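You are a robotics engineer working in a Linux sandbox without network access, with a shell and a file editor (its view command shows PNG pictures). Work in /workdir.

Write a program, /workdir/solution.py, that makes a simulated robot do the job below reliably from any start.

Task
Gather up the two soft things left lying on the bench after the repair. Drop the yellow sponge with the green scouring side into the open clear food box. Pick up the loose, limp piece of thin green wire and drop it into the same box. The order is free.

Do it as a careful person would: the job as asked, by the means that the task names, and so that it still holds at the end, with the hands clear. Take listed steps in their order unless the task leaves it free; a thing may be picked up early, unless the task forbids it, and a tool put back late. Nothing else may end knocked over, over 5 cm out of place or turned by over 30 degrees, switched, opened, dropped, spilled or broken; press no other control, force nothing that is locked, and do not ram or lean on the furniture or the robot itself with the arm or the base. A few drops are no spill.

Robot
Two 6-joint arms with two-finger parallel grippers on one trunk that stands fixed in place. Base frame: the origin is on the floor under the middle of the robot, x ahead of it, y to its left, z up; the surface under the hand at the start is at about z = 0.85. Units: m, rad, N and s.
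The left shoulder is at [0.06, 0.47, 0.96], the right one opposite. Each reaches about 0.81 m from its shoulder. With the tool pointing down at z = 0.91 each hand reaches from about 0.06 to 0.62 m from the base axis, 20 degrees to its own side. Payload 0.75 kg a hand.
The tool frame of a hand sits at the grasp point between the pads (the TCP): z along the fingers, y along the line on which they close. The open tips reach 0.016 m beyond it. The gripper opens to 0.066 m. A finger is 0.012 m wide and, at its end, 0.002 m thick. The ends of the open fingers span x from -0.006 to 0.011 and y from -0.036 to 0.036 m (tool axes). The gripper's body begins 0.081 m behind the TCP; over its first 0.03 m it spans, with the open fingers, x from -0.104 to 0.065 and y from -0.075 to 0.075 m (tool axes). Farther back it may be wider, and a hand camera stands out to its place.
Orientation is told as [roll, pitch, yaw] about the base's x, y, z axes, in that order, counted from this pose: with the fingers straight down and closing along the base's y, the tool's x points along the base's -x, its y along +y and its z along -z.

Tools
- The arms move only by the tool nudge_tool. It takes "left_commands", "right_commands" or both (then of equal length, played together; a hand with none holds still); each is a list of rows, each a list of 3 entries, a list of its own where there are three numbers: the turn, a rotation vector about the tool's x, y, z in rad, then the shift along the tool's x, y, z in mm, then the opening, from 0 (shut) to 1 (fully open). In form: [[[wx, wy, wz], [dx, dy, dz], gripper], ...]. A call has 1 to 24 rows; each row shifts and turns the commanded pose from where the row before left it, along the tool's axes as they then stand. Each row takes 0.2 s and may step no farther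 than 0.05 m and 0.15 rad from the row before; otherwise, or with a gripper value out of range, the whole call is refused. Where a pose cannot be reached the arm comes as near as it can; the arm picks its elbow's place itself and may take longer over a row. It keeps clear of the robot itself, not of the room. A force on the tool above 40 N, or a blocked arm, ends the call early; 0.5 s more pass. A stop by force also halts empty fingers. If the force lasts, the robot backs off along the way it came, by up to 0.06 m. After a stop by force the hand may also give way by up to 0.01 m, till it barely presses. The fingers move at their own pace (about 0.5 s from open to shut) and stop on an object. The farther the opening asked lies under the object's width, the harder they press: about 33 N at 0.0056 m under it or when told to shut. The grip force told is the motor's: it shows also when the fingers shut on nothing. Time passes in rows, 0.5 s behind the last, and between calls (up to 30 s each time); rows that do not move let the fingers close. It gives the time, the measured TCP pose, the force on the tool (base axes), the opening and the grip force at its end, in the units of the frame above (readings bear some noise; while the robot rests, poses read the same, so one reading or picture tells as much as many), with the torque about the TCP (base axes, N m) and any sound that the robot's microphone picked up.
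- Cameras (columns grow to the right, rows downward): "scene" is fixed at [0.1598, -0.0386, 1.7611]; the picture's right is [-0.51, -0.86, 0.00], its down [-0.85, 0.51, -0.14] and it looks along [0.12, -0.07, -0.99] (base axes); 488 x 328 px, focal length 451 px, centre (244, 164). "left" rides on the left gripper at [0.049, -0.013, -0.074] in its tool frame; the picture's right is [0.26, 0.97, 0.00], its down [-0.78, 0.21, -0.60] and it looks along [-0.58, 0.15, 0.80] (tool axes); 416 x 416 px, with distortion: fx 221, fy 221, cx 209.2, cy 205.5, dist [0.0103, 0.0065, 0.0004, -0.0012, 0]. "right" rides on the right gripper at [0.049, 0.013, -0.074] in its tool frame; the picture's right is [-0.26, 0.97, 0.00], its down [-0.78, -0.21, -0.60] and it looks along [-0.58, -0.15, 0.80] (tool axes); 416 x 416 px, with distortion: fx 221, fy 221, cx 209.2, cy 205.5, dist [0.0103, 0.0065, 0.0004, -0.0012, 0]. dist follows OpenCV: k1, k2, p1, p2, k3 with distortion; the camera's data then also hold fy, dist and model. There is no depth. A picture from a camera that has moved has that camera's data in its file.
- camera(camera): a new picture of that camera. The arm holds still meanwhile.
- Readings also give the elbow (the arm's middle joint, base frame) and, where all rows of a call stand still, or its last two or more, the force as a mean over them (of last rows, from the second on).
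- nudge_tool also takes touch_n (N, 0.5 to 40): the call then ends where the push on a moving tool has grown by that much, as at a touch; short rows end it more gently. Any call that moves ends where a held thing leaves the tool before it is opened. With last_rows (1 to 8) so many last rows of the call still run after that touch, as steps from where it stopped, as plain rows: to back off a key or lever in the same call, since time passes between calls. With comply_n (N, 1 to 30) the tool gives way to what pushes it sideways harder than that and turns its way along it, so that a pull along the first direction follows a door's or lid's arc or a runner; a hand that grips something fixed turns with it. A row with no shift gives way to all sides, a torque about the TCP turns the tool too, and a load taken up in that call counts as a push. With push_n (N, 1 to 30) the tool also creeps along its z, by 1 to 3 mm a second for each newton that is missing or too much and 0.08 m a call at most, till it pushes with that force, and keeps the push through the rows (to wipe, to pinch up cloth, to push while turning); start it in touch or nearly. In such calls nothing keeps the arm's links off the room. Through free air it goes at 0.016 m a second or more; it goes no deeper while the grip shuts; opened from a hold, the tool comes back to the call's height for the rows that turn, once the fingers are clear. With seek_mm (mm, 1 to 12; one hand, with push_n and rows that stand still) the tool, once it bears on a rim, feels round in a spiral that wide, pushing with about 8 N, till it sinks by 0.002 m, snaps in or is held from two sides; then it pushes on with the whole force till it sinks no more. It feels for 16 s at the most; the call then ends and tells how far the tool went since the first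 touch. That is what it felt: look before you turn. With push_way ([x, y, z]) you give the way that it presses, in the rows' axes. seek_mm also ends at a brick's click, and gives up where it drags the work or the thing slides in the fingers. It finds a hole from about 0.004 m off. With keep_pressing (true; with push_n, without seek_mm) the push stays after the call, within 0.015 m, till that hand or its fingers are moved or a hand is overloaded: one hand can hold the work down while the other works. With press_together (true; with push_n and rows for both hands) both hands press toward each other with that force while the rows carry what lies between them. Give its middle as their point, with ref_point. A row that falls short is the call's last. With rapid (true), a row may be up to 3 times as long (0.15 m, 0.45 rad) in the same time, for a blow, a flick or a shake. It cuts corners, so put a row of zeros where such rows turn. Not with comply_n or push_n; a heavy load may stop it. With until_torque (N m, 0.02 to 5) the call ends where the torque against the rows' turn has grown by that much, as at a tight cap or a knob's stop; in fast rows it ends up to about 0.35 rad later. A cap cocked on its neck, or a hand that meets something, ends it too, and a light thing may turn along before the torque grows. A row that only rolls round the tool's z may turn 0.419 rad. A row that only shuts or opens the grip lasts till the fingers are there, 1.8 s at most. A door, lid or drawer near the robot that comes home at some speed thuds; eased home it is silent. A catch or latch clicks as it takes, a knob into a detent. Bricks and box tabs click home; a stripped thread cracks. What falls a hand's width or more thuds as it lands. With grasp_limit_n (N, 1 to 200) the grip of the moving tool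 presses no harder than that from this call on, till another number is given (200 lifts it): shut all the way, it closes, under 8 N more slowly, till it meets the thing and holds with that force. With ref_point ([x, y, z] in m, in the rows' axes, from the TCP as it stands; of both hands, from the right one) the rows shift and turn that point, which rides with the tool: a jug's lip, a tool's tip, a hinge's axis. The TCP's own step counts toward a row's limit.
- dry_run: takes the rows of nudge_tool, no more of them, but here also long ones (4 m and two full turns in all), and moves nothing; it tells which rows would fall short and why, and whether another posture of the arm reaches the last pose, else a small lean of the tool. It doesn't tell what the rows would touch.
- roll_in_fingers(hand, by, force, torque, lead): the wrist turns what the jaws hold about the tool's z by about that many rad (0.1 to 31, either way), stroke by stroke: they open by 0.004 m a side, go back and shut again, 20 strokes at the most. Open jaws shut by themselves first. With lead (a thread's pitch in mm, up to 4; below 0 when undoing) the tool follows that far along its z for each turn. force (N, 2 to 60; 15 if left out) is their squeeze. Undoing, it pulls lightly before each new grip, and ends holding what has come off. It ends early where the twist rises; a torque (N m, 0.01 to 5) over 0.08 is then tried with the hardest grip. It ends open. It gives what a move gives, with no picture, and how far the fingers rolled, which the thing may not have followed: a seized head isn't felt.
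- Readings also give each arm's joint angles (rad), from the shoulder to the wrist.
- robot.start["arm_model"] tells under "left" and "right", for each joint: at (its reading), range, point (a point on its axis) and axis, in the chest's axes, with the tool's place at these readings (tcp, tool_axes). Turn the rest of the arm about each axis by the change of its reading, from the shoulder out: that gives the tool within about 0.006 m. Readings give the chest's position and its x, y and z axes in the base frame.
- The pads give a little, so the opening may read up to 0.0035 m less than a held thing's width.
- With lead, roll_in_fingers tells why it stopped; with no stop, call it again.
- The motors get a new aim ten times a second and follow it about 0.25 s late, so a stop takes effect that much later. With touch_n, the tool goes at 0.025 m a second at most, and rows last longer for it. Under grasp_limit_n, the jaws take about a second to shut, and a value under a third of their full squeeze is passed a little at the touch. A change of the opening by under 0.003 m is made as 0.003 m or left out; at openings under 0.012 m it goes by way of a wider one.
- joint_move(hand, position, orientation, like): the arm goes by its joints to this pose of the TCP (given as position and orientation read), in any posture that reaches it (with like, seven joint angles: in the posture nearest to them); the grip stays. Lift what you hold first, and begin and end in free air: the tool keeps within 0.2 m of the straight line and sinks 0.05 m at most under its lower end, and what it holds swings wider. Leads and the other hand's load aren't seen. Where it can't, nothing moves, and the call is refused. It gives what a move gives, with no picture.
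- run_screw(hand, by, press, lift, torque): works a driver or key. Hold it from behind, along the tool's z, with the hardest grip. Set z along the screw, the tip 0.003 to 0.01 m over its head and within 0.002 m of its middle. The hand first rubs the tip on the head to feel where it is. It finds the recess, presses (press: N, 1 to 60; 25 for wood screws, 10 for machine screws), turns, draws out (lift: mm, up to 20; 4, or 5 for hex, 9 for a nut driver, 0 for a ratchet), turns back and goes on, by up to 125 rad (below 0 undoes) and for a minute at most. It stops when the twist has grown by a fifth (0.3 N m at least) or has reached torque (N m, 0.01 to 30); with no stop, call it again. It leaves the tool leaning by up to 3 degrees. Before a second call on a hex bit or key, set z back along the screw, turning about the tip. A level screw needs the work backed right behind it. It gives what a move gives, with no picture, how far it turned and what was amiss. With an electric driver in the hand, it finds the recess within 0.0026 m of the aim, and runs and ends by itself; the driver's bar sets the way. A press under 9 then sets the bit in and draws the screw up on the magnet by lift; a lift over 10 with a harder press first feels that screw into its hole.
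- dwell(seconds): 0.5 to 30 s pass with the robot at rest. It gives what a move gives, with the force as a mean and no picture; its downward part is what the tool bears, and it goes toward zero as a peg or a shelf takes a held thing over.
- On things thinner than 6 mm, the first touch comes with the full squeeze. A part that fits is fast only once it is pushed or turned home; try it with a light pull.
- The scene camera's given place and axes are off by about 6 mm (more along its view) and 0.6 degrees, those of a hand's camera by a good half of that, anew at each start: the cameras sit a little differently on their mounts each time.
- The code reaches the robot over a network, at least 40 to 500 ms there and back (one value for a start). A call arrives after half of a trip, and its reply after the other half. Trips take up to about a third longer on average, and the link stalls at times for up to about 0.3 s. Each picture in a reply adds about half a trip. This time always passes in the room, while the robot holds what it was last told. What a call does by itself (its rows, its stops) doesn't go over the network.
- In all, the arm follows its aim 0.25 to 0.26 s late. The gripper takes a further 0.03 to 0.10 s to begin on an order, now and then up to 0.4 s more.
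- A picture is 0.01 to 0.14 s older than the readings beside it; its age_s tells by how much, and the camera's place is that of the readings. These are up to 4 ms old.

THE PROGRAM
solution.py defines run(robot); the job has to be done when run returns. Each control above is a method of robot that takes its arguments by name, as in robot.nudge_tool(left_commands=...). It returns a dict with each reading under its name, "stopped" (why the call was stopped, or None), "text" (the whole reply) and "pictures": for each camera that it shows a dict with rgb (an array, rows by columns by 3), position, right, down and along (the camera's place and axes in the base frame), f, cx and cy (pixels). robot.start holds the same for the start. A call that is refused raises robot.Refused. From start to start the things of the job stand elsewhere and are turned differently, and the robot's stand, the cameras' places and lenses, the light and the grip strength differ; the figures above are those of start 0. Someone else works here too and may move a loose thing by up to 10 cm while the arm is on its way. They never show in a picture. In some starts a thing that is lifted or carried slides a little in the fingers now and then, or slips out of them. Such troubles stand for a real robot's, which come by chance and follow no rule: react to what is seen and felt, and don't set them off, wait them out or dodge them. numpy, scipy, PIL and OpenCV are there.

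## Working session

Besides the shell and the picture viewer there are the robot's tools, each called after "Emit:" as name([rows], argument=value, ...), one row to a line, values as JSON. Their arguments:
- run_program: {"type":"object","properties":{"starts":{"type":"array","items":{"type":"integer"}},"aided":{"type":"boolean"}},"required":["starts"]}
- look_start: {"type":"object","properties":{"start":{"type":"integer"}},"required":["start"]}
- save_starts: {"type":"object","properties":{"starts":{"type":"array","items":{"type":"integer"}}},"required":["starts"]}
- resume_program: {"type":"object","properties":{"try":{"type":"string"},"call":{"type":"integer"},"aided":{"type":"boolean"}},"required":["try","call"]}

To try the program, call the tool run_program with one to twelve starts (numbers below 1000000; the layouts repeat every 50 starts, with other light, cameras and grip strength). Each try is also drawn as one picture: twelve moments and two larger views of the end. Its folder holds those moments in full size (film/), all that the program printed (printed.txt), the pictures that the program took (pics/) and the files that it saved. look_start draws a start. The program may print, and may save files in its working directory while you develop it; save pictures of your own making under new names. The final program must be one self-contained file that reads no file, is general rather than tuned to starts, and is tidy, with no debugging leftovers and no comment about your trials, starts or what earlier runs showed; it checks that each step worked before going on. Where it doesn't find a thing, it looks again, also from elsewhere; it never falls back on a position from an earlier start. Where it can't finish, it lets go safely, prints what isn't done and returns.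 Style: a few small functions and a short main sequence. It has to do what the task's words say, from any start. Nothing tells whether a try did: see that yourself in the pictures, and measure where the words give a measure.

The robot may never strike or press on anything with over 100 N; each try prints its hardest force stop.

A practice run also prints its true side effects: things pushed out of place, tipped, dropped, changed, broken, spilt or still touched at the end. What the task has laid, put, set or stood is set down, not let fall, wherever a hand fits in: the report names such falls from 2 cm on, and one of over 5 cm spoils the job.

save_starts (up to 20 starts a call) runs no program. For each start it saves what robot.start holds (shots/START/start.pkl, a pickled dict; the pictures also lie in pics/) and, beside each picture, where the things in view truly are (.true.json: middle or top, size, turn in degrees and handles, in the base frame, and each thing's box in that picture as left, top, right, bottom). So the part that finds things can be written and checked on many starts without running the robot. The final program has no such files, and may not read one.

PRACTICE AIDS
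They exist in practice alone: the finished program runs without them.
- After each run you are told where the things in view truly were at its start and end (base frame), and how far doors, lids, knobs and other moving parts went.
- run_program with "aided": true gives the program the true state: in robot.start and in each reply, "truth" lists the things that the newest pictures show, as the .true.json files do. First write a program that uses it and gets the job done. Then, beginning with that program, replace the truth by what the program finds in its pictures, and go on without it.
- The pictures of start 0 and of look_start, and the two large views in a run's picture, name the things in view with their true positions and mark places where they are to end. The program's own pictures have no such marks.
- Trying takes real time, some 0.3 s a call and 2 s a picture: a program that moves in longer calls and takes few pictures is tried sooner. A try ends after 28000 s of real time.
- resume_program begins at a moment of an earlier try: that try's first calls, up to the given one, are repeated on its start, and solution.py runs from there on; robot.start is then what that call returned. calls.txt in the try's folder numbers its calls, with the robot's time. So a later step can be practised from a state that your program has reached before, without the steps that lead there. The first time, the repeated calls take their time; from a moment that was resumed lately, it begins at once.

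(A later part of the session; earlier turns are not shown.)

Emit:
run_program(starts=[66,59,50], aided=true)

```text
start 66: the program ran to its end; ended at 618 s after 414 calls; force stops 0; side effects: none; picture: runs/038_start66/film.png
truly, at the start (base frame, m): sponge middle [0.562, -0.335, 0.866]; food box middle [0.518, 0.024, 0.88], turned -172.0 degrees; green wire middle [0.563, -0.218, 0.851]
truly, at the end (base frame, m): sponge middle [0.562, -0.335, 0.866]; food box middle [0.518, 0.024, 0.88], turned -172.0 degrees; green wire middle [0.559, -0.202, 0.853]; front left wheel middle [0.737, -0.152, 0.88], turned to -0.0 degrees (shut 0.0, open 360.0); suspension arm middle [0.764, -0.129, 0.874], turned to -0.0 degrees (shut 0.0, open 7.0); suspension arm middle [0.805, -0.079, 0.874], turned to -0.0 degrees (shut 0.0, open 7.0); rally car chassis middle [0.853, -0.16, 0.911], turned -39.0 degrees; steering knuckle middle [0.818, -0.053, 0.881], turned to 0.0 degrees (shut 0.0, open 16.0); front right wheel middle [0.823, -0.048, 0.88], turned to 0.0 degrees (shut 0.0, open 360.0); rally car shell middle [0.802, -0.343, 0.89], turned -27.0 degrees; motor fan middle [0.878, -0.21, 0.895], turned to -0.0 degrees (shut 0.0, open 360.0); battery pack middle [0.873, -0.135, 0.871], turned 141.0 degrees; rear left wheel middle [0.876, -0.266, 0.88], turned to -0.0 degrees (shut 0.0, open 360.0); suspension arm middle [0.902, -0.242, 0.872], turned to -0.0 degrees (shut 0.0, open 7.0); battery strap middle [0.909, -0.114, 0.881], turned to -0.0 degrees (shut 180.0, open 0.0); battery lead middle [0.916, -0.131, 0.882], turned to -0.0 degrees (shut 0.0, open 30.0)
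truly, parts that move: front left wheel turns from 0 (shut) to 360 (open) degrees: -0 at the start, -0 to -0 on the way, -0 at the end; servo lead turns from 0 (shut) to 50 (open) degrees: -0 at the start, -0 to -0 on the way, -0 at the end; suspension arm turns from 0 (shut) to 7 (open) degrees: -0 at the start, -0 to -0 on the way, -0 at the end; suspension arm turns from 0 (shut) to 7 (open) degrees: -0 at the start, -0 to -0 on the way, -0 at the end; steering knuckle turns from 0 (shut) to 16 (open) degrees: 0 at the start, 0 to 0 on the way, 0 at the end; front right wheel turns from 0 (shut) to 360 (open) degrees: 0 at the start, 0 to 0 on the way, 0 at the end; motor fan turns from 0 (shut) to 360 (open) degrees: -0 at the start, -0 to -0 on the way, -0 at the end; rear left wheel turns from 0 (shut) to 360 (open) degrees: -0 at the start, -0 to -0 on the way, -0 at the end

start 59: the program ran to its end; ended at 589 s after 391 calls; force stops 1, the hardest at 40 N; side effects: none; picture: runs/038_start59/film.png
truly, at the start (base frame, m): sponge middle [0.421, -0.337, 0.866]; food box middle [0.381, 0.115, 0.88], turned -81.0 degrees; green wire middle [0.563, -0.118, 0.851]
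truly, at the end (base frame, m): sponge middle [0.421, -0.337, 0.866]; food box middle [0.381, 0.115, 0.88], turned -81.0 degrees; green wire middle [0.561, -0.111, 0.855]; front left wheel middle [0.737, -0.052, 0.88], turned to -0.0 degrees (shut 0.0, open 360.0); suspension arm middle [0.764, -0.028, 0.874], turned to -0.0 degrees (shut 0.0, open 7.0); rally car chassis middle [0.853, -0.06, 0.911], turned -39.0 degrees; rally car shell middle [0.802, -0.243, 0.89], turned -27.0 degrees; front right wheel middle [0.823, 0.052, 0.88], turned to 0.0 degrees (shut 0.0, open 360.0); pickup wheel middle [0.889, 0.08, 0.878], turned to -0.0 degrees (shut 0.0, open 360.0); pickup wheel middle [0.793, 0.206, 0.878], turned to -0.0 degrees (shut 0.0, open 360.0); pickup shell middle [0.901, 0.159, 0.906], turned -53.0 degrees; model pickup middle [0.886, 0.178, 0.892], turned -53.0 degrees
truly, parts that move: front left wheel turns from 0 (shut) to 360 (open) degrees: -0 at the start, -0 to -0 on the way, -0 at the end; servo lead turns from 0 (shut) to 50 (open) degrees: -0 at the start, -0 to -0 on the way, 0 at the end; suspension arm turns from 0 (shut) to 7 (open) degrees: -0 at the start, -0 to -0 on the way, -0 at the end; motor fan turns from 0 (shut) to 360 (open) degrees: -0 at the start, -0 to -0 on the way, -0 at the end; rear left wheel turns from 0 (shut) to 360 (open) degrees: -0 at the start, -0 to -0 on the way, -0 at the end; front right wheel turns from 0 (shut) to 360 (open) degrees: 0 at the start, 0 to 0 on the way, 0 at the end; throttle slider slides from 0 (shut) to 40 (open) mm: -0 at the start, -0 to -0 on the way, -0 at the end; suspension arm turns from 0 (shut) to 7 (open) degrees: -0 at the start, -0 to -0 on the way, -0 at the end

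start 50: the program ran to its end; ended at 656 s after 411 calls; force stops 0; side effects: none; picture: runs/038_start50/film.png
truly, at the start (base frame, m): sponge middle [0.412, -0.216, 0.866]; food box middle [0.344, -0.074, 0.88], turned -15.0 degrees; green wire middle [0.513, -0.168, 0.851]; front left wheel middle [0.687, -0.102, 0.88], turned to -0.0 degrees (shut 0.0, open 360.0)
truly, at the end (base frame, m): sponge middle [0.412, -0.216, 0.866]; food box middle [0.413, -0.047, 0.88], turned -23.0 degrees; green wire middle [0.512, -0.128, 0.853]; M3 by 10 screw middle [0.563, 0.015, 0.852], turned 40.0 degrees; front left wheel middle [0.687, -0.102, 0.88], turned to -0.0 degrees (shut 0.0, open 360.0); M3 by 8 screw middle [0.576, 0.032, 0.852], turned -70.0 degrees; suspension arm middle [0.714, -0.078, 0.874], turned to -0.0 degrees (shut 0.0, open 7.0); servo lead middle [0.721, -0.163, 0.861], turned to -0.0 degrees (shut 0.0, open 50.0); servo lead middle [0.735, -0.155, 0.888], turned to 0.0 degrees (shut 0.0, open 50.0); servo lead middle [0.751, -0.137, 0.891], turned to -0.0 degrees (shut 0.0, open 50.0); suspension arm middle [0.755, -0.029, 0.874], turned to -0.0 degrees (shut 0.0, open 7.0); rally car chassis middle [0.803, -0.11, 0.911], turned -39.0 degrees; steering knuckle middle [0.768, -0.003, 0.881], turned to 0.0 degrees (shut 0.0, open 16.0); front right wheel middle [0.773, 0.002, 0.88], turned to 0.0 degrees (shut 0.0, open 360.0); rally car shell middle [0.752, -0.293, 0.89], turned -27.0 degrees; motor fan middle [0.828, -0.16, 0.895], turned to -0.0 degrees (shut 0.0, open 360.0)
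truly, parts that move: front left wheel turns from 0 (shut) to 360 (open) degrees: -0 at the start, -0 to -0 on the way, -0 at the end; transmitter power switch slides from 0 (shut) to 12 (open) mm: 0 at the start, 0 to 0 on the way, 0 at the end; servo lead turns from 0 (shut) to 50 (open) degrees: -0 at the start, -0 to -0 on the way, -0 at the end; suspension arm turns from 0 (shut) to 7 (open) degrees: -0 at the start, -0 to -0 on the way, -0 at the end; servo lead turns from 0 (shut) to 50 (open) degrees: 0 at the start, 0 to 0 on the way, 0 at the end; suspension arm turns from 0 (shut) to 7 (open) degrees: -0 at the start, -0 to -0 on the way, -0 at the end; steering knuckle turns from 0 (shut) to 16 (open) degrees: 0 at the start, 0 to 0 on the way, 0 at the end; front right wheel turns from 0 (shut) to 360 (open) degrees: 0 at the start, 0 to 0 on the way, 0 at the end
```

```bash
cd /workdir/runs; for d in 038*; do echo $d; sort -s -k1,1 $d/res.txt | cut -c1-130; done
```

```text
038_start50
P 5 [0 0] 6.1/1>2.3/1.7>2.3/2.5>2.0/2.7 throw 11
P 44 [0 0] 4.3/1>2.0/2.7>2.0/2.5>2.0/2.3 throw 2
P 83 [-1  0] 5.5/1>0.0/30.2>2.0/0.6>2.0/0.0 LOST throw 0
P 105 [ 2 -2] 5.2/0>1.7/3.3>1.7/3.1>1.7/2.4 throw 17
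P 145 [ 1 -2] 4.3/0>2.0/0.0>0.0/19.7>1.7/2.3 throw 5
P 183 [ 0 -1] 5.2/1>2.0/1.9>2.0/2.1>2.0/2.1 throw 1
P 202 [0 0] 6.1/0>2.3/4.0>1.7/2.1>1.7/2.5 throw 2
P 242 [ 0 -1] 5.2/2>2.0/3.1>2.0/2.8>2.0/2.9 throw 5
P 282 [ 1 -3] 4.9/2>2.3/1.2>0.0/27.8>1.7/2.0 throw 4
P 302 [0 0] 5.5/1>2.3/0.7>0.0/26.8>2.3/0.0 throw 0
P 342 [ 2 -3] 4.6/1>1.7/3.6>1.7/4.0>1.7/3.7 throw 3
P 382 [0 0] STUCK2 4.9/2>0.0/25.0>0.0/27.3>1.7/2.3 throw 7
Q 25 [ 0 -2] 5.5/1>0.9/18.9>0.9/18.5>0.9/17.9 throw 2
Q 63 [0 0] 6.4/1>0.6/13.6>0.6/13.1>0.6/12.7 throw 4
Q 125 [0 0] 4.9/1>0.3/21.6>0.3/21.3>0.0/19.9 throw 16
Q 164 [0 0] 4.6/0>0.0/23.9>0.0/24.3>0.0/23.0 throw 4
Q 221 [-1  0] 4.9/0>0.3/21.7>0.3/21.7>0.3/21.6 throw 1
Q 262 [0 0] 5.5/0>0.0/17.5>0.0/17.4>0.0/16.8 throw 20
Q 322 [-1 -1] 4.1/0>0.0/21.7>0.0/21.1>0.0/18.9 throw 17
Q 363 [ 0 -1] 4.6/1>0.0/22.1>0.0/19.9>0.0/19.6 throw 11
038_start59
P 5 [ 11 -14] 5.6/0>1.9/3.0>1.5/3.3>1.5/3.1 throw 1
P 44 [  4 -21] 4.8/2>10.0/0.0>0.0/15.2>1.1/15.6 throw 1
P 82 [ 13 -12] 4.8/0>3.3/0.4>0.0/24.5>1.9/2.3 throw 3
P 102 [ 13 -14] 4.8/2>2.6/1.9>2.2/0.5>1.9/2.2 throw 1
P 141 [  9 -15] 5.2/1>0.0/24.6>2.2/0.1>0.0/24.9 throw 3
P 179 [ 12 -14] 5.2/1>1.9/3.6>1.9/2.9>1.9/3.5 throw 0
P 198 [ 14 -12] 5.2/0>1.9/3.8>1.9/3.2>1.9/3.3 throw 1
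P 236 [ 11 -16] 4.4/1>10.0/0.0>2.2/0.1>1.9/1.9 throw 6
P 274 [ 15 -10] 5.2/2>2.2/3.1>1.9/2.6>1.9/3.1 throw 0
P 293 [ 11 -14] 5.6/0>1.9/3.4>1.9/3.2>1.9/2.9 throw 0
P 332 [ 13 -14] 5.2/2>1.9/2.1>1.9/1.9>1.9/1.6 throw 0
P 371 [ 11 -16] 4.1/0>8.1/0.1>2.2/0.5>0.0/24.8 throw 2
Q 25 [ 11 -14] 5.2/1>0.4/16.5>0.0/11.1>0.0/10.2 throw 22
Q 62 [ 14 -15] 4.4/0>0.0/17.4>0.0/17.1>0.0/17.6 throw 4
Q 122 [ 14 -12] 6.3/2>1.1/11.5>1.1/12.4>1.1/12.0 throw 1
Q 160 [ 11 -15] 5.9/0>0.7/13.4>0.7/13.0>0.7/13.7 throw 1
Q 217 [ 13 -13] 4.8/1>0.7/19.6>0.7/18.9>0.7/18.7 throw 4
Q 255 [18 -9] 4.8/0>0.0/16.1>0.0/16.1>0.0/16.1 throw 5
Q 313 [ 12 -14] 5.6/0>1.1/15.6>1.1/16.0>1.1/14.7 throw 1
Q 352 [ 12 -13] 5.2/0>0.4/16.9>0.4/16.4>0.4/16.2 throw 5
038_start66
P 5 [ 0 -4] 4.4/1>1.9/3.8>1.8/3.1>1.8/3.0 throw 15
P 51 [ 2 -4] 5.7/1>1.8/3.0>1.8/2.8>1.6/2.6 throw 0
P 91 [ 3 -5] 4.3/0>2.3/1.0>1.6/3.0>1.6/3.1 throw 14
P 112 [ 4 -5] 6.0/1>1.6/3.3>1.6/3.3>1.6/3.7 throw 1
P 152 [ 1 -5] 5.6/0>2.6/1.4>2.1/0.6>2.0/0.1 LOST throw 0
P 195 [ 4 -6] 5.0/1>1.6/3.7>1.6/3.4>1.6/3.0 throw 1
P 215 [ 2 -5] 5.3/1>1.9/2.6>1.8/2.9>1.8/2.7 throw 1
P 254 [ 1 -5] 4.3/1>9.3/0.0>1.8/3.6>1.8/4.1 throw 0
P 293 [ 3 -4] 6.2/0>1.9/3.4>1.8/3.3>1.8/3.4 throw 1
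P 313 [ 3 -5] 5.0/1>1.6/3.1>1.6/2.3>1.6/2.7 throw 6
P 352 [ 1 -4] 4.6/0>0.0/23.9>0.0/25.4>1.8/2.2 throw 10
P 394 [ 3 -4] 4.4/1>1.6/2.8>1.6/3.8>1.6/3.0 throw 1
Q 29 [ 3 -7] 5.6/0>0.8/18.3>0.6/17.3>0.6/17.6 throw 4
Q 72 [ 2 -6] 5.9/0>0.4/14.7>0.4/14.8>0.4/14.7 throw 1
Q 132 [ 3 -5] 5.2/0>0.6/20.1>0.6/19.7>0.6/19.6 throw 1
Q 172 [-1 -4] 4.6/0>0.0/21.2>0.0/20.4>0.0/19.9 throw 1
Q 235 [ 2 -4] 6.0/1>0.6/14.2>0.6/13.4>0.6/14.4 throw 12
Q 273 [ 3 -3] 5.8/1>1.0/17.3>0.9/16.9>0.9/17.0 throw 0
Q 333 [ 4 -5] 5.4/1>0.8/18.3>0.7/18.9>0.7/18.3 throw 0
Q 373 [ 1 -3] 6.2/1>0.6/13.6>0.6/13.6>0.6/12.8 throw 2
```

```bash
cd /workdir/dev; cat build.sh; wc -l p1.py p2.py tail.py; cat p1.py
```

```text
cd /workdir/dev; cat p1.py p2.py > core.py; if [ "$1" = final ]; then cp core.py ../solution.py; else cat core.py tail.py $1 > ../solution.py; fi; python3 -c "import sys; sys.path.insert(0,'/workdir'); import solution"
  325 p1.py
  574 p2.py
   56 tail.py
  955 total
"""Gathers the green wire and the sponge from the bench into the clear food box.

The scene camera tells roughly where things are; the camera of the working hand
guides the last centimetres. After each drop the box is inspected from above, and
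whatever is not in it yet is looked for and fetched again.
"""
from collections import namedtuple
from contextlib import suppress

import cv2
import numpy as np
from scipy.optimize import least_squares
from scipy.signal import fftconvolve
from scipy.spatial.transform import Rotation

BENCH = 0.85
WORK_AREA = np.array([[0.18, -0.64], [0.72, 0.36]])
BOX_SIZE = np.array([0.162, 0.090, 0.060])
BOX_CORNER, BOX_TAPER, BOX_FLANGE = 0.026, 0.009, 0.010
SPONGE_SIZES = np.array([[0.094, 0.064, 0.032], [0.094, 0.032, 0.064], [0.064, 0.032, 0.094]])
SPONGE_CORNER = 0.0085
WIRE_LENGTH = 0.115

OPEN, CANT = 0.066, 0.105
SPONGE_GRIPS = 0.042, 0.016     # lying flat, lying on its side
LEAST_GRIP = 0.55
RELEASE_HEIGHT = 0.019  # the sponge has to sink out of the open fingers, or it wedges between them
FINGER_TIP = np.array([0.002, 0.0, 0.016])
TIP_CORNERS = np.array([[0.008, -0.033, 0.016], [0.008, 0.033, 0.016]])
HAND_LENGTH = 0.2
ARM_LENGTH = 0.578      # shoulder to wrist; on a straighter arm, friction reads as a large force
PICK_RANGE, MOST_LEAN = 0.64, 0.62
TRAVEL_HEIGHT = BENCH + 0.145
SEARCH_SPOTS = [(0.45, 0.4), (0.48, 0.17), (0.38, 0.0)]
ATTEMPTS = 16

UP = np.array([0.0, 0.0, 1.0])
LEVEL = Rotation.identity()
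DOWN = Rotation.from_euler("y", np.pi)

# top: middle of the upper face; tilt: how far the hand's readings are turned off
# the truth there; score: how well the outline matched.
Solid = namedtuple("Solid", "top yaw size tilt score")


# ---------------------------------------------------------------- geometry

def norm(vectors):
    return np.linalg.norm(vectors, axis=-1)


def wrap(angle, period=2 * np.pi):
    return (angle + period / 2) % period - period / 2


def turn(yaw):
    return Rotation.from_rotvec(yaw * UP)


def local(solid, points):
    """Points in the solid's own axes, counted from the middle of its top."""
    return turn(-solid.yaw).apply(points - solid.top)


def outside(points, size, corner):
    """Signed distance of points from a centred, rounded rectangle."""
    beyond = np.abs(points[..., :2]) - size[:2] / 2 + corner
    return norm(np.maximum(beyond, 0)) + np.minimum(beyond.max(-1), 0) - corner


def outline(size, corner, spacing=0.004):
    """Points along a centred, rounded rectangle, and their outward normals."""
    angles = np.linspace(0, 2 * np.pi, 40, endpoint=False) + np.pi / 40
    normals = np.c_[np.cos(angles), np.sin(angles), 0 * angles]
    ring = np.sign(normals) * (size / 2 - corner) + corner * normals
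    ring = np.vstack([ring, ring[:1]])
    way = np.r_[0, np.cumsum(norm(np.diff(ring, axis=0)))]
    stops = np.arange(0, way[-1], spacing)
    points = np.array([np.interp(stops, way, column) for column in ring.T]).T
    normals = np.cross(np.roll(points, -1, 0) - np.roll(points, 1, 0), UP)
    return points, normals / norm(normals)[:, None]


def direction(points):
    """Yaw of the line that fits the points best."""
    axis = np.linalg.svd(points[:, :2] - points[:, :2].mean(0), full_matrices=False)[2][0]
    return np.arctan2(axis[1], axis[0])


def middle_of(points):
    return (points.min(0) + points.max(0)) / 2


def area_round(point, reach):
    return point[:2] + [[-reach], [reach]]


def lies_in(area, point):
    return np.all(point[:2] > area[0]) and np.all(point[:2] < area[1])


# ---------------------------------------------------------------- seeing

class View:
    """A picture, balanced so that the bench is white, with its camera's geometry.

    A hand camera's view has the TCP as its pivot: its true axes are turned about
    that point by a tilt that the readings do not show.
    """

    def __init__(self, picture, pivot=None):
        rgb = np.asarray(picture["rgb"], np.float32)
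        grey = rgb.mean(-1)
        self.rgb = rgb / np.median(rgb[grey >= 0.7 * np.percentile(grey, 92)], axis=0).clip(1)
        self.grey = self.rgb.mean(-1)
        self.origin = np.array(picture["position"], float)
        self.axes = np.array([picture["right"], picture["down"], picture["along"]], float)
        self.focal = picture["f"]
        self.matrix = np.array([[self.focal, 0, picture["cx"] - 0.5],
                                [0, picture.get("fy", self.focal), picture["cy"] - 0.5], [0, 0, 1]])
        self.distortion = np.array(picture.get("dist", np.zeros(5)), float)
        self.on_hand = pivot is not None
        self.pivot = pivot if self.on_hand else self.origin

    def eye(self, tilt):
        return self.pivot + tilt.apply(self.origin - self.pivot)

    def pixels(self, points, tilt=LEVEL):
        seen = (points.reshape(-1, 3) - self.eye(tilt)) @ tilt.apply(self.axes).T
        flat = (seen[:, :2] / seen[:, 2:].clip(1e-6)).clip(-3, 3)
        square = (flat ** 2).sum(1, keepdims=True)
        k1, k2, p1, p2, k3 = self.distortion
        flat = (flat * (1 + k1 * square + k2 * square ** 2 + k3 * square ** 3
                        + 2 * flat @ [[p2], [p1]]) + square * [p2, p1])
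        return (flat @ self.matrix[:2, :2] + self.matrix[:2, 2]).reshape(*points.shape[:-1], 2)

    def rays(self, pixels):
        flat = cv2.undistortPoints(np.array(pixels, float).reshape(-1, 1, 2), self.matrix, self.distortion)
        return np.c_[flat[:, 0], np.ones(len(flat))] @ self.axes

    def on_plane(self, pixels, height, tilt=LEVEL):
        rays, eye = tilt.apply(self.rays(pixels)), self.eye(tilt)
        return eye + rays * (height - eye[2]) / np.minimum(rays[:, 2:], -1e-3)

    def sample(self, image, points, tilt=LEVEL):
        """The image's values at a 2-D array of points; 0 outside the picture."""
        return cv2.remap(image, self.pixels(points, tilt).astype(np.float32), None, cv2.INTER_LINEAR)

    def pixel_size(self, point):
        return norm(point - self.origin) / self.focal


def square(width):
    return np.ones((int(width), int(width)), np.uint8)


def fit_solid(view, pixels, guess, corner, taper=0.0, inset=0.0):
    """Fits an upright solid, narrower by `taper` at its foot, to pixels `inset` within its silhouette.

    Returns it and each pixel's error, in pixels.
    """
    rays, pixel = view.rays(pixels), view.pixel_size(guess.top)
    depths = np.linspace(0, 1, 9)[:, None, None]
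    slack = np.array([0.012, 0.05, 0.05]) if view.on_hand else np.array([0.003, 1e-4, 1e-4])

    def solid_at(x):
        return guess._replace(top=x[:3], yaw=x[5], tilt=Rotation.from_rotvec([x[3], x[4], 0]))

    def misfit(solid):
        eye = local(solid, view.eye(solid.tilt))
        ways = (turn(-solid.yaw) * solid.tilt).apply(rays)
        cuts = eye - ways * (depths * solid.size[2] + eye[2]) / ways[:, 2:]
        return (outside(cuts, solid.size, corner) + taper * depths[..., 0]).min(0) / pixel + inset

    def residuals(x):
        errors = misfit(solid_at(x))
        damped = errors / (1 + errors ** 2) ** 0.3
        return np.r_[damped * np.sqrt(80 / len(errors)), (x[2:5] - [BENCH + guess.size[2], 0, 0]) / slack]

    start = np.r_[guess.top, guess.tilt.as_rotvec()[:2], guess.yaw]
    solid = solid_at(least_squares(residuals, start, x_scale=[1, 1, 1, 10, 10, 10], max_nfev=30).x)
    return solid, np.abs(misfit(solid))


def sponge_mask(view):
    """Broad patches of the sponge's green or yellow."""
    red, green, blue = cv2.split(cv2.GaussianBlur(view.rgb, (0, 0), 0.7))
    coloured = (green - np.minimum(red, blue) > 0.13 * (green + 0.2)) & (green > 0.72 * red) & (green > blue)
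    closed = cv2.morphologyEx(coloured.astype(np.uint8), cv2.MORPH_CLOSE, square(3))
    return cv2.morphologyEx(closed, cv2.MORPH_OPEN, square(11 if view.on_hand else 5))


def find_sponge(view):
    """The sponge, on whichever face it lies, or None."""
    mask = sponge_mask(view)
    black = ((view.grey < 0.33) & (cv2.dilate(mask, square(5)) == 0)).astype(np.uint8)
    hidden = cv2.dilate(black, square(9), borderValue=1)
    found = []
    for contour in cv2.findContours(mask, cv2.RETR_EXTERNAL, cv2.CHAIN_APPROX_NONE)[0]:
        pixels = contour[:, 0]
        patch = view.on_plane(pixels, BENCH + SPONGE_SIZES[0, 2])
        middle, sides, angle = cv2.minAreaRect(patch[:, :2].astype(np.float32))
        edge = pixels[hidden[pixels[:, 1], pixels[:, 0]] == 0]
        inner = view.rgb[cv2.erode(cv2.drawContours(0 * mask, [contour], 0, 1, cv2.FILLED), square(3)) > 0]
        green = inner[:, 1] > 1.15 * inner[:, 0]
        plain = green.mean() > 0.3 or inner[~green, 1].std() < 0.2 * inner[~green, 1].mean()
        if not (lies_in(WORK_AREA, np.array(middle)) and min(sides) > 0.024 and 0.05 < max(sides) < 0.25
                and plain and len(edge) > 0.35 * len(pixels)):
            continue
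        edge = edge[::1 + len(edge) // 150]
        for size, trust in zip(SPONGE_SIZES, (1, 0.85, 0.7)):
            for yaw in np.radians(angle) + np.array([0, np.pi / 2]):
                guess = Solid(np.r_[middle, BENCH + size[2]], yaw, size, LEVEL, 0)
                sponge, errors = fit_solid(view, edge, guess, SPONGE_CORNER, inset=0.6)
                oddness = np.hypot((sponge.top[2] - guess.top[2]) / 0.06, sponge.tilt.magnitude() / 0.4)
                match = np.exp(-errors ** 2 / 4).mean() / (1 + oddness ** 2)
                found.append(sponge._replace(score=trust * match * (1 if green.any() else 0.8)))
    best = max(found, key=lambda sponge: sponge.score, default=None)
    return best if best and best.score > 0.4 else None


def without_glints(view):
    opened = cv2.morphologyEx(view.grey, cv2.MORPH_OPEN, square(3))
    return cv2.GaussianBlur(opened, (0, 0), 0.9 if view.on_hand else 0.6)


def box_guesses(view, area, count=6, cell=0.003):
    """Likely places of the box: where all quarters of its rim are darker inside than outside."""
    half = 33
    xs, ys = (np.arange(low - half * cell, high + half * cell, cell) for low, high in area.T)
    grid = np.stack(np.meshgrid(xs, ys, [BENCH + BOX_SIZE[2]], indexing="ij"), -1)[:, :, 0]
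    grey = view.sample(without_glints(view), grid)
    slope = np.array(np.gradient(cv2.GaussianBlur(grey, (0, 0), 0.8)))
    slope *= cv2.erode((grey > 0.55).astype(np.uint8), square(3))
    slope -= [cv2.GaussianBlur(part, (0, 0), 3) for part in slope]
    slope /= np.hypot(*slope) + 0.015
    points, normals = outline(BOX_SIZE, BOX_CORNER, cell)
    quarters = 2 * (points[:, 0] > 0) + (points[:, 1] > 0)
    yaws, scores = np.arange(0, np.pi, np.pi / 36), []
    for yaw in yaws:
        stencils = np.zeros((4, 2, 2 * half + 1, 2 * half + 1), np.float32)
        rows, columns = (half - np.round(turn(yaw).apply(points)[:, :2] / cell).astype(int)).T
        stencils[quarters, :, rows, columns] = turn(yaw).apply(normals)[:, :2]
        scores.append(np.sqrt(fftconvolve(slope[None], stencils, "valid", axes=(2, 3)).sum(1).clip(0)).sum(0))
    best, yaws = np.max(scores, 0), yaws[np.argmax(scores, 0)]
    peaks = np.argwhere(best == cv2.dilate(best, square(7)))
    peaks = sorted(map(tuple, peaks), key=lambda peak: -best[peak])[:count]
    return [Solid(grid[half:, half:][peak], yaws[peak], BOX_SIZE, LEVEL, 0) for peak in peaks]


def box_silhouette(view, box):
    """The box's silhouette as points in the plane of its rim, and their outward normals."""
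    rim, normals = outline(BOX_SIZE, BOX_CORNER)
    eye = local(box, view.eye(box.tilt))
    foot = rim - BOX_TAPER * normals - BOX_SIZE[2] * UP
    foot = eye + (foot - eye) * eye[2] / (eye[2] + BOX_SIZE[2])
    points = np.where(((foot - rim) * normals).sum(1, keepdims=True) > 0, foot, rim)
    return turn(box.yaw).apply(points) + box.top, turn(box.yaw).apply(normals)


def refine_box(view, box):
    """Draws the box's silhouette onto the steps in brightness near it, and scores the match.

    The clear plastic darkens the white bench and lightens the dark floor beyond its edge.
    """
    smooth = without_glints(view)
    clean = sponge_mask(view) == 0
    polarity = sum(sign * cv2.erode((clean & ground).astype(np.float32), square(5), borderValue=0)
                   for sign, ground in ((1, smooth > 0.5), (-1, (smooth > 0.2) & (smooth < 0.6))))

    def steps_at(offsets):
        points, normals = box_silhouette(view, box)
        across = points[:, None] + offsets[:, None] * normals[:, None]
        reach = np.maximum(1.5 * view.pixel_size(points), 0.0015)[:, None, None] * normals[:, None]
        far_in, inner, outer, far_out = (view.sample(smooth, across + k * reach, box.tilt) for k in (-3, -1, 1, 3))
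        sign = view.sample(polarity, across, box.tilt)
        shading = (sign * (far_out - outer)).clip(0) + (sign * (inner - far_in)).clip(0)
        return across, sign * (outer - inner) - shading / 2

    for span in (0.012, 0.008, 0.005, 0.003, 0.003):
        offsets = np.arange(-span, span, 0.0005)
        across, steps = steps_at(offsets)
        steps = (np.roll(steps, 1, 0) + steps + np.roll(steps, -1, 0)) / 3 * (steps != 0)
        edge = across[np.arange(len(across)), np.argmax(steps * np.exp(-(offsets / span) ** 2), axis=1)]
        edge = edge[steps.max(1) > 0.015]
        if len(edge) < 15:
            return box._replace(score=0)
        box = fit_solid(view, view.pixels(edge, box.tilt), box, BOX_CORNER, BOX_TAPER)[0]
    return box._replace(score=np.clip(steps_at(np.zeros(1))[1] / 0.05, -1, 1).mean())


def find_box(view, area=WORK_AREA):
    box = max((refine_box(view, guess) for guess in box_guesses(view, area)), key=lambda box: box.score)
    return box if box.score > 0.47 else None


def wire_strands(view):
    """Pixels of each thin green line on a bright ground, the most telling first."""
    scale = 3 if view.on_hand else 1
    rgb = cv2.GaussianBlur(view.rgb, (0, 0), 0.7) if view.on_hand else view.rgb
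    ground = cv2.morphologyEx(rgb, cv2.MORPH_CLOSE, square(5 * scale))
    ridge = 1 - rgb[..., 0] / ground[..., 0].clip(0.01)
    tint = cv2.GaussianBlur(rgb[..., 1] - rgb[..., 0], (0, 0), 0.7)
    tint -= cv2.blur(cv2.morphologyEx(cv2.blur(tint, (3, 3)), cv2.MORPH_OPEN, square(15)), (5, 5)).clip(-0.05)
    line = (ridge > 0.12) & (tint > 0.013 * scale) & (ground.min(-1) > 0.45)
    line &= cv2.dilate(sponge_mask(view), square(5)) == 0
    clutter = (view.rgb.max(-1) < 0.42) | (rgb[..., 0] - rgb[..., 1] > 0.15)
    count, labels = cv2.connectedComponents(cv2.dilate(line.astype(np.uint8), square(7)))
    strands = []
    for label in np.flatnonzero(np.bincount(labels[line], minlength=count) >= 10):
        strand, border = line & (labels == label), ~line & (labels == label)
        if clutter[border].mean() < 0.12 and np.median(tint[strand]) > 0.02 * scale:
            strands.append(strand)
    strands.sort(key=lambda strand: -(ridge * tint)[strand].sum())
    return [np.argwhere(strand)[:, ::-1] for strand in strands]


def find_wire(view, area=WORK_AREA):
    """Points along the wire on the bench, or None."""
    for pixels in wire_strands(view):
        points = view.on_plane(pixels, BENCH)
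        span = norm(np.ptp(points, axis=0))
        if lies_in(area, middle_of(points)) and 0.35 * WIRE_LENGTH < span < 1.6 * WIRE_LENGTH:
            return points[np.unique(np.round(points / 0.002), axis=0, return_index=True)[1]]
    return None
```

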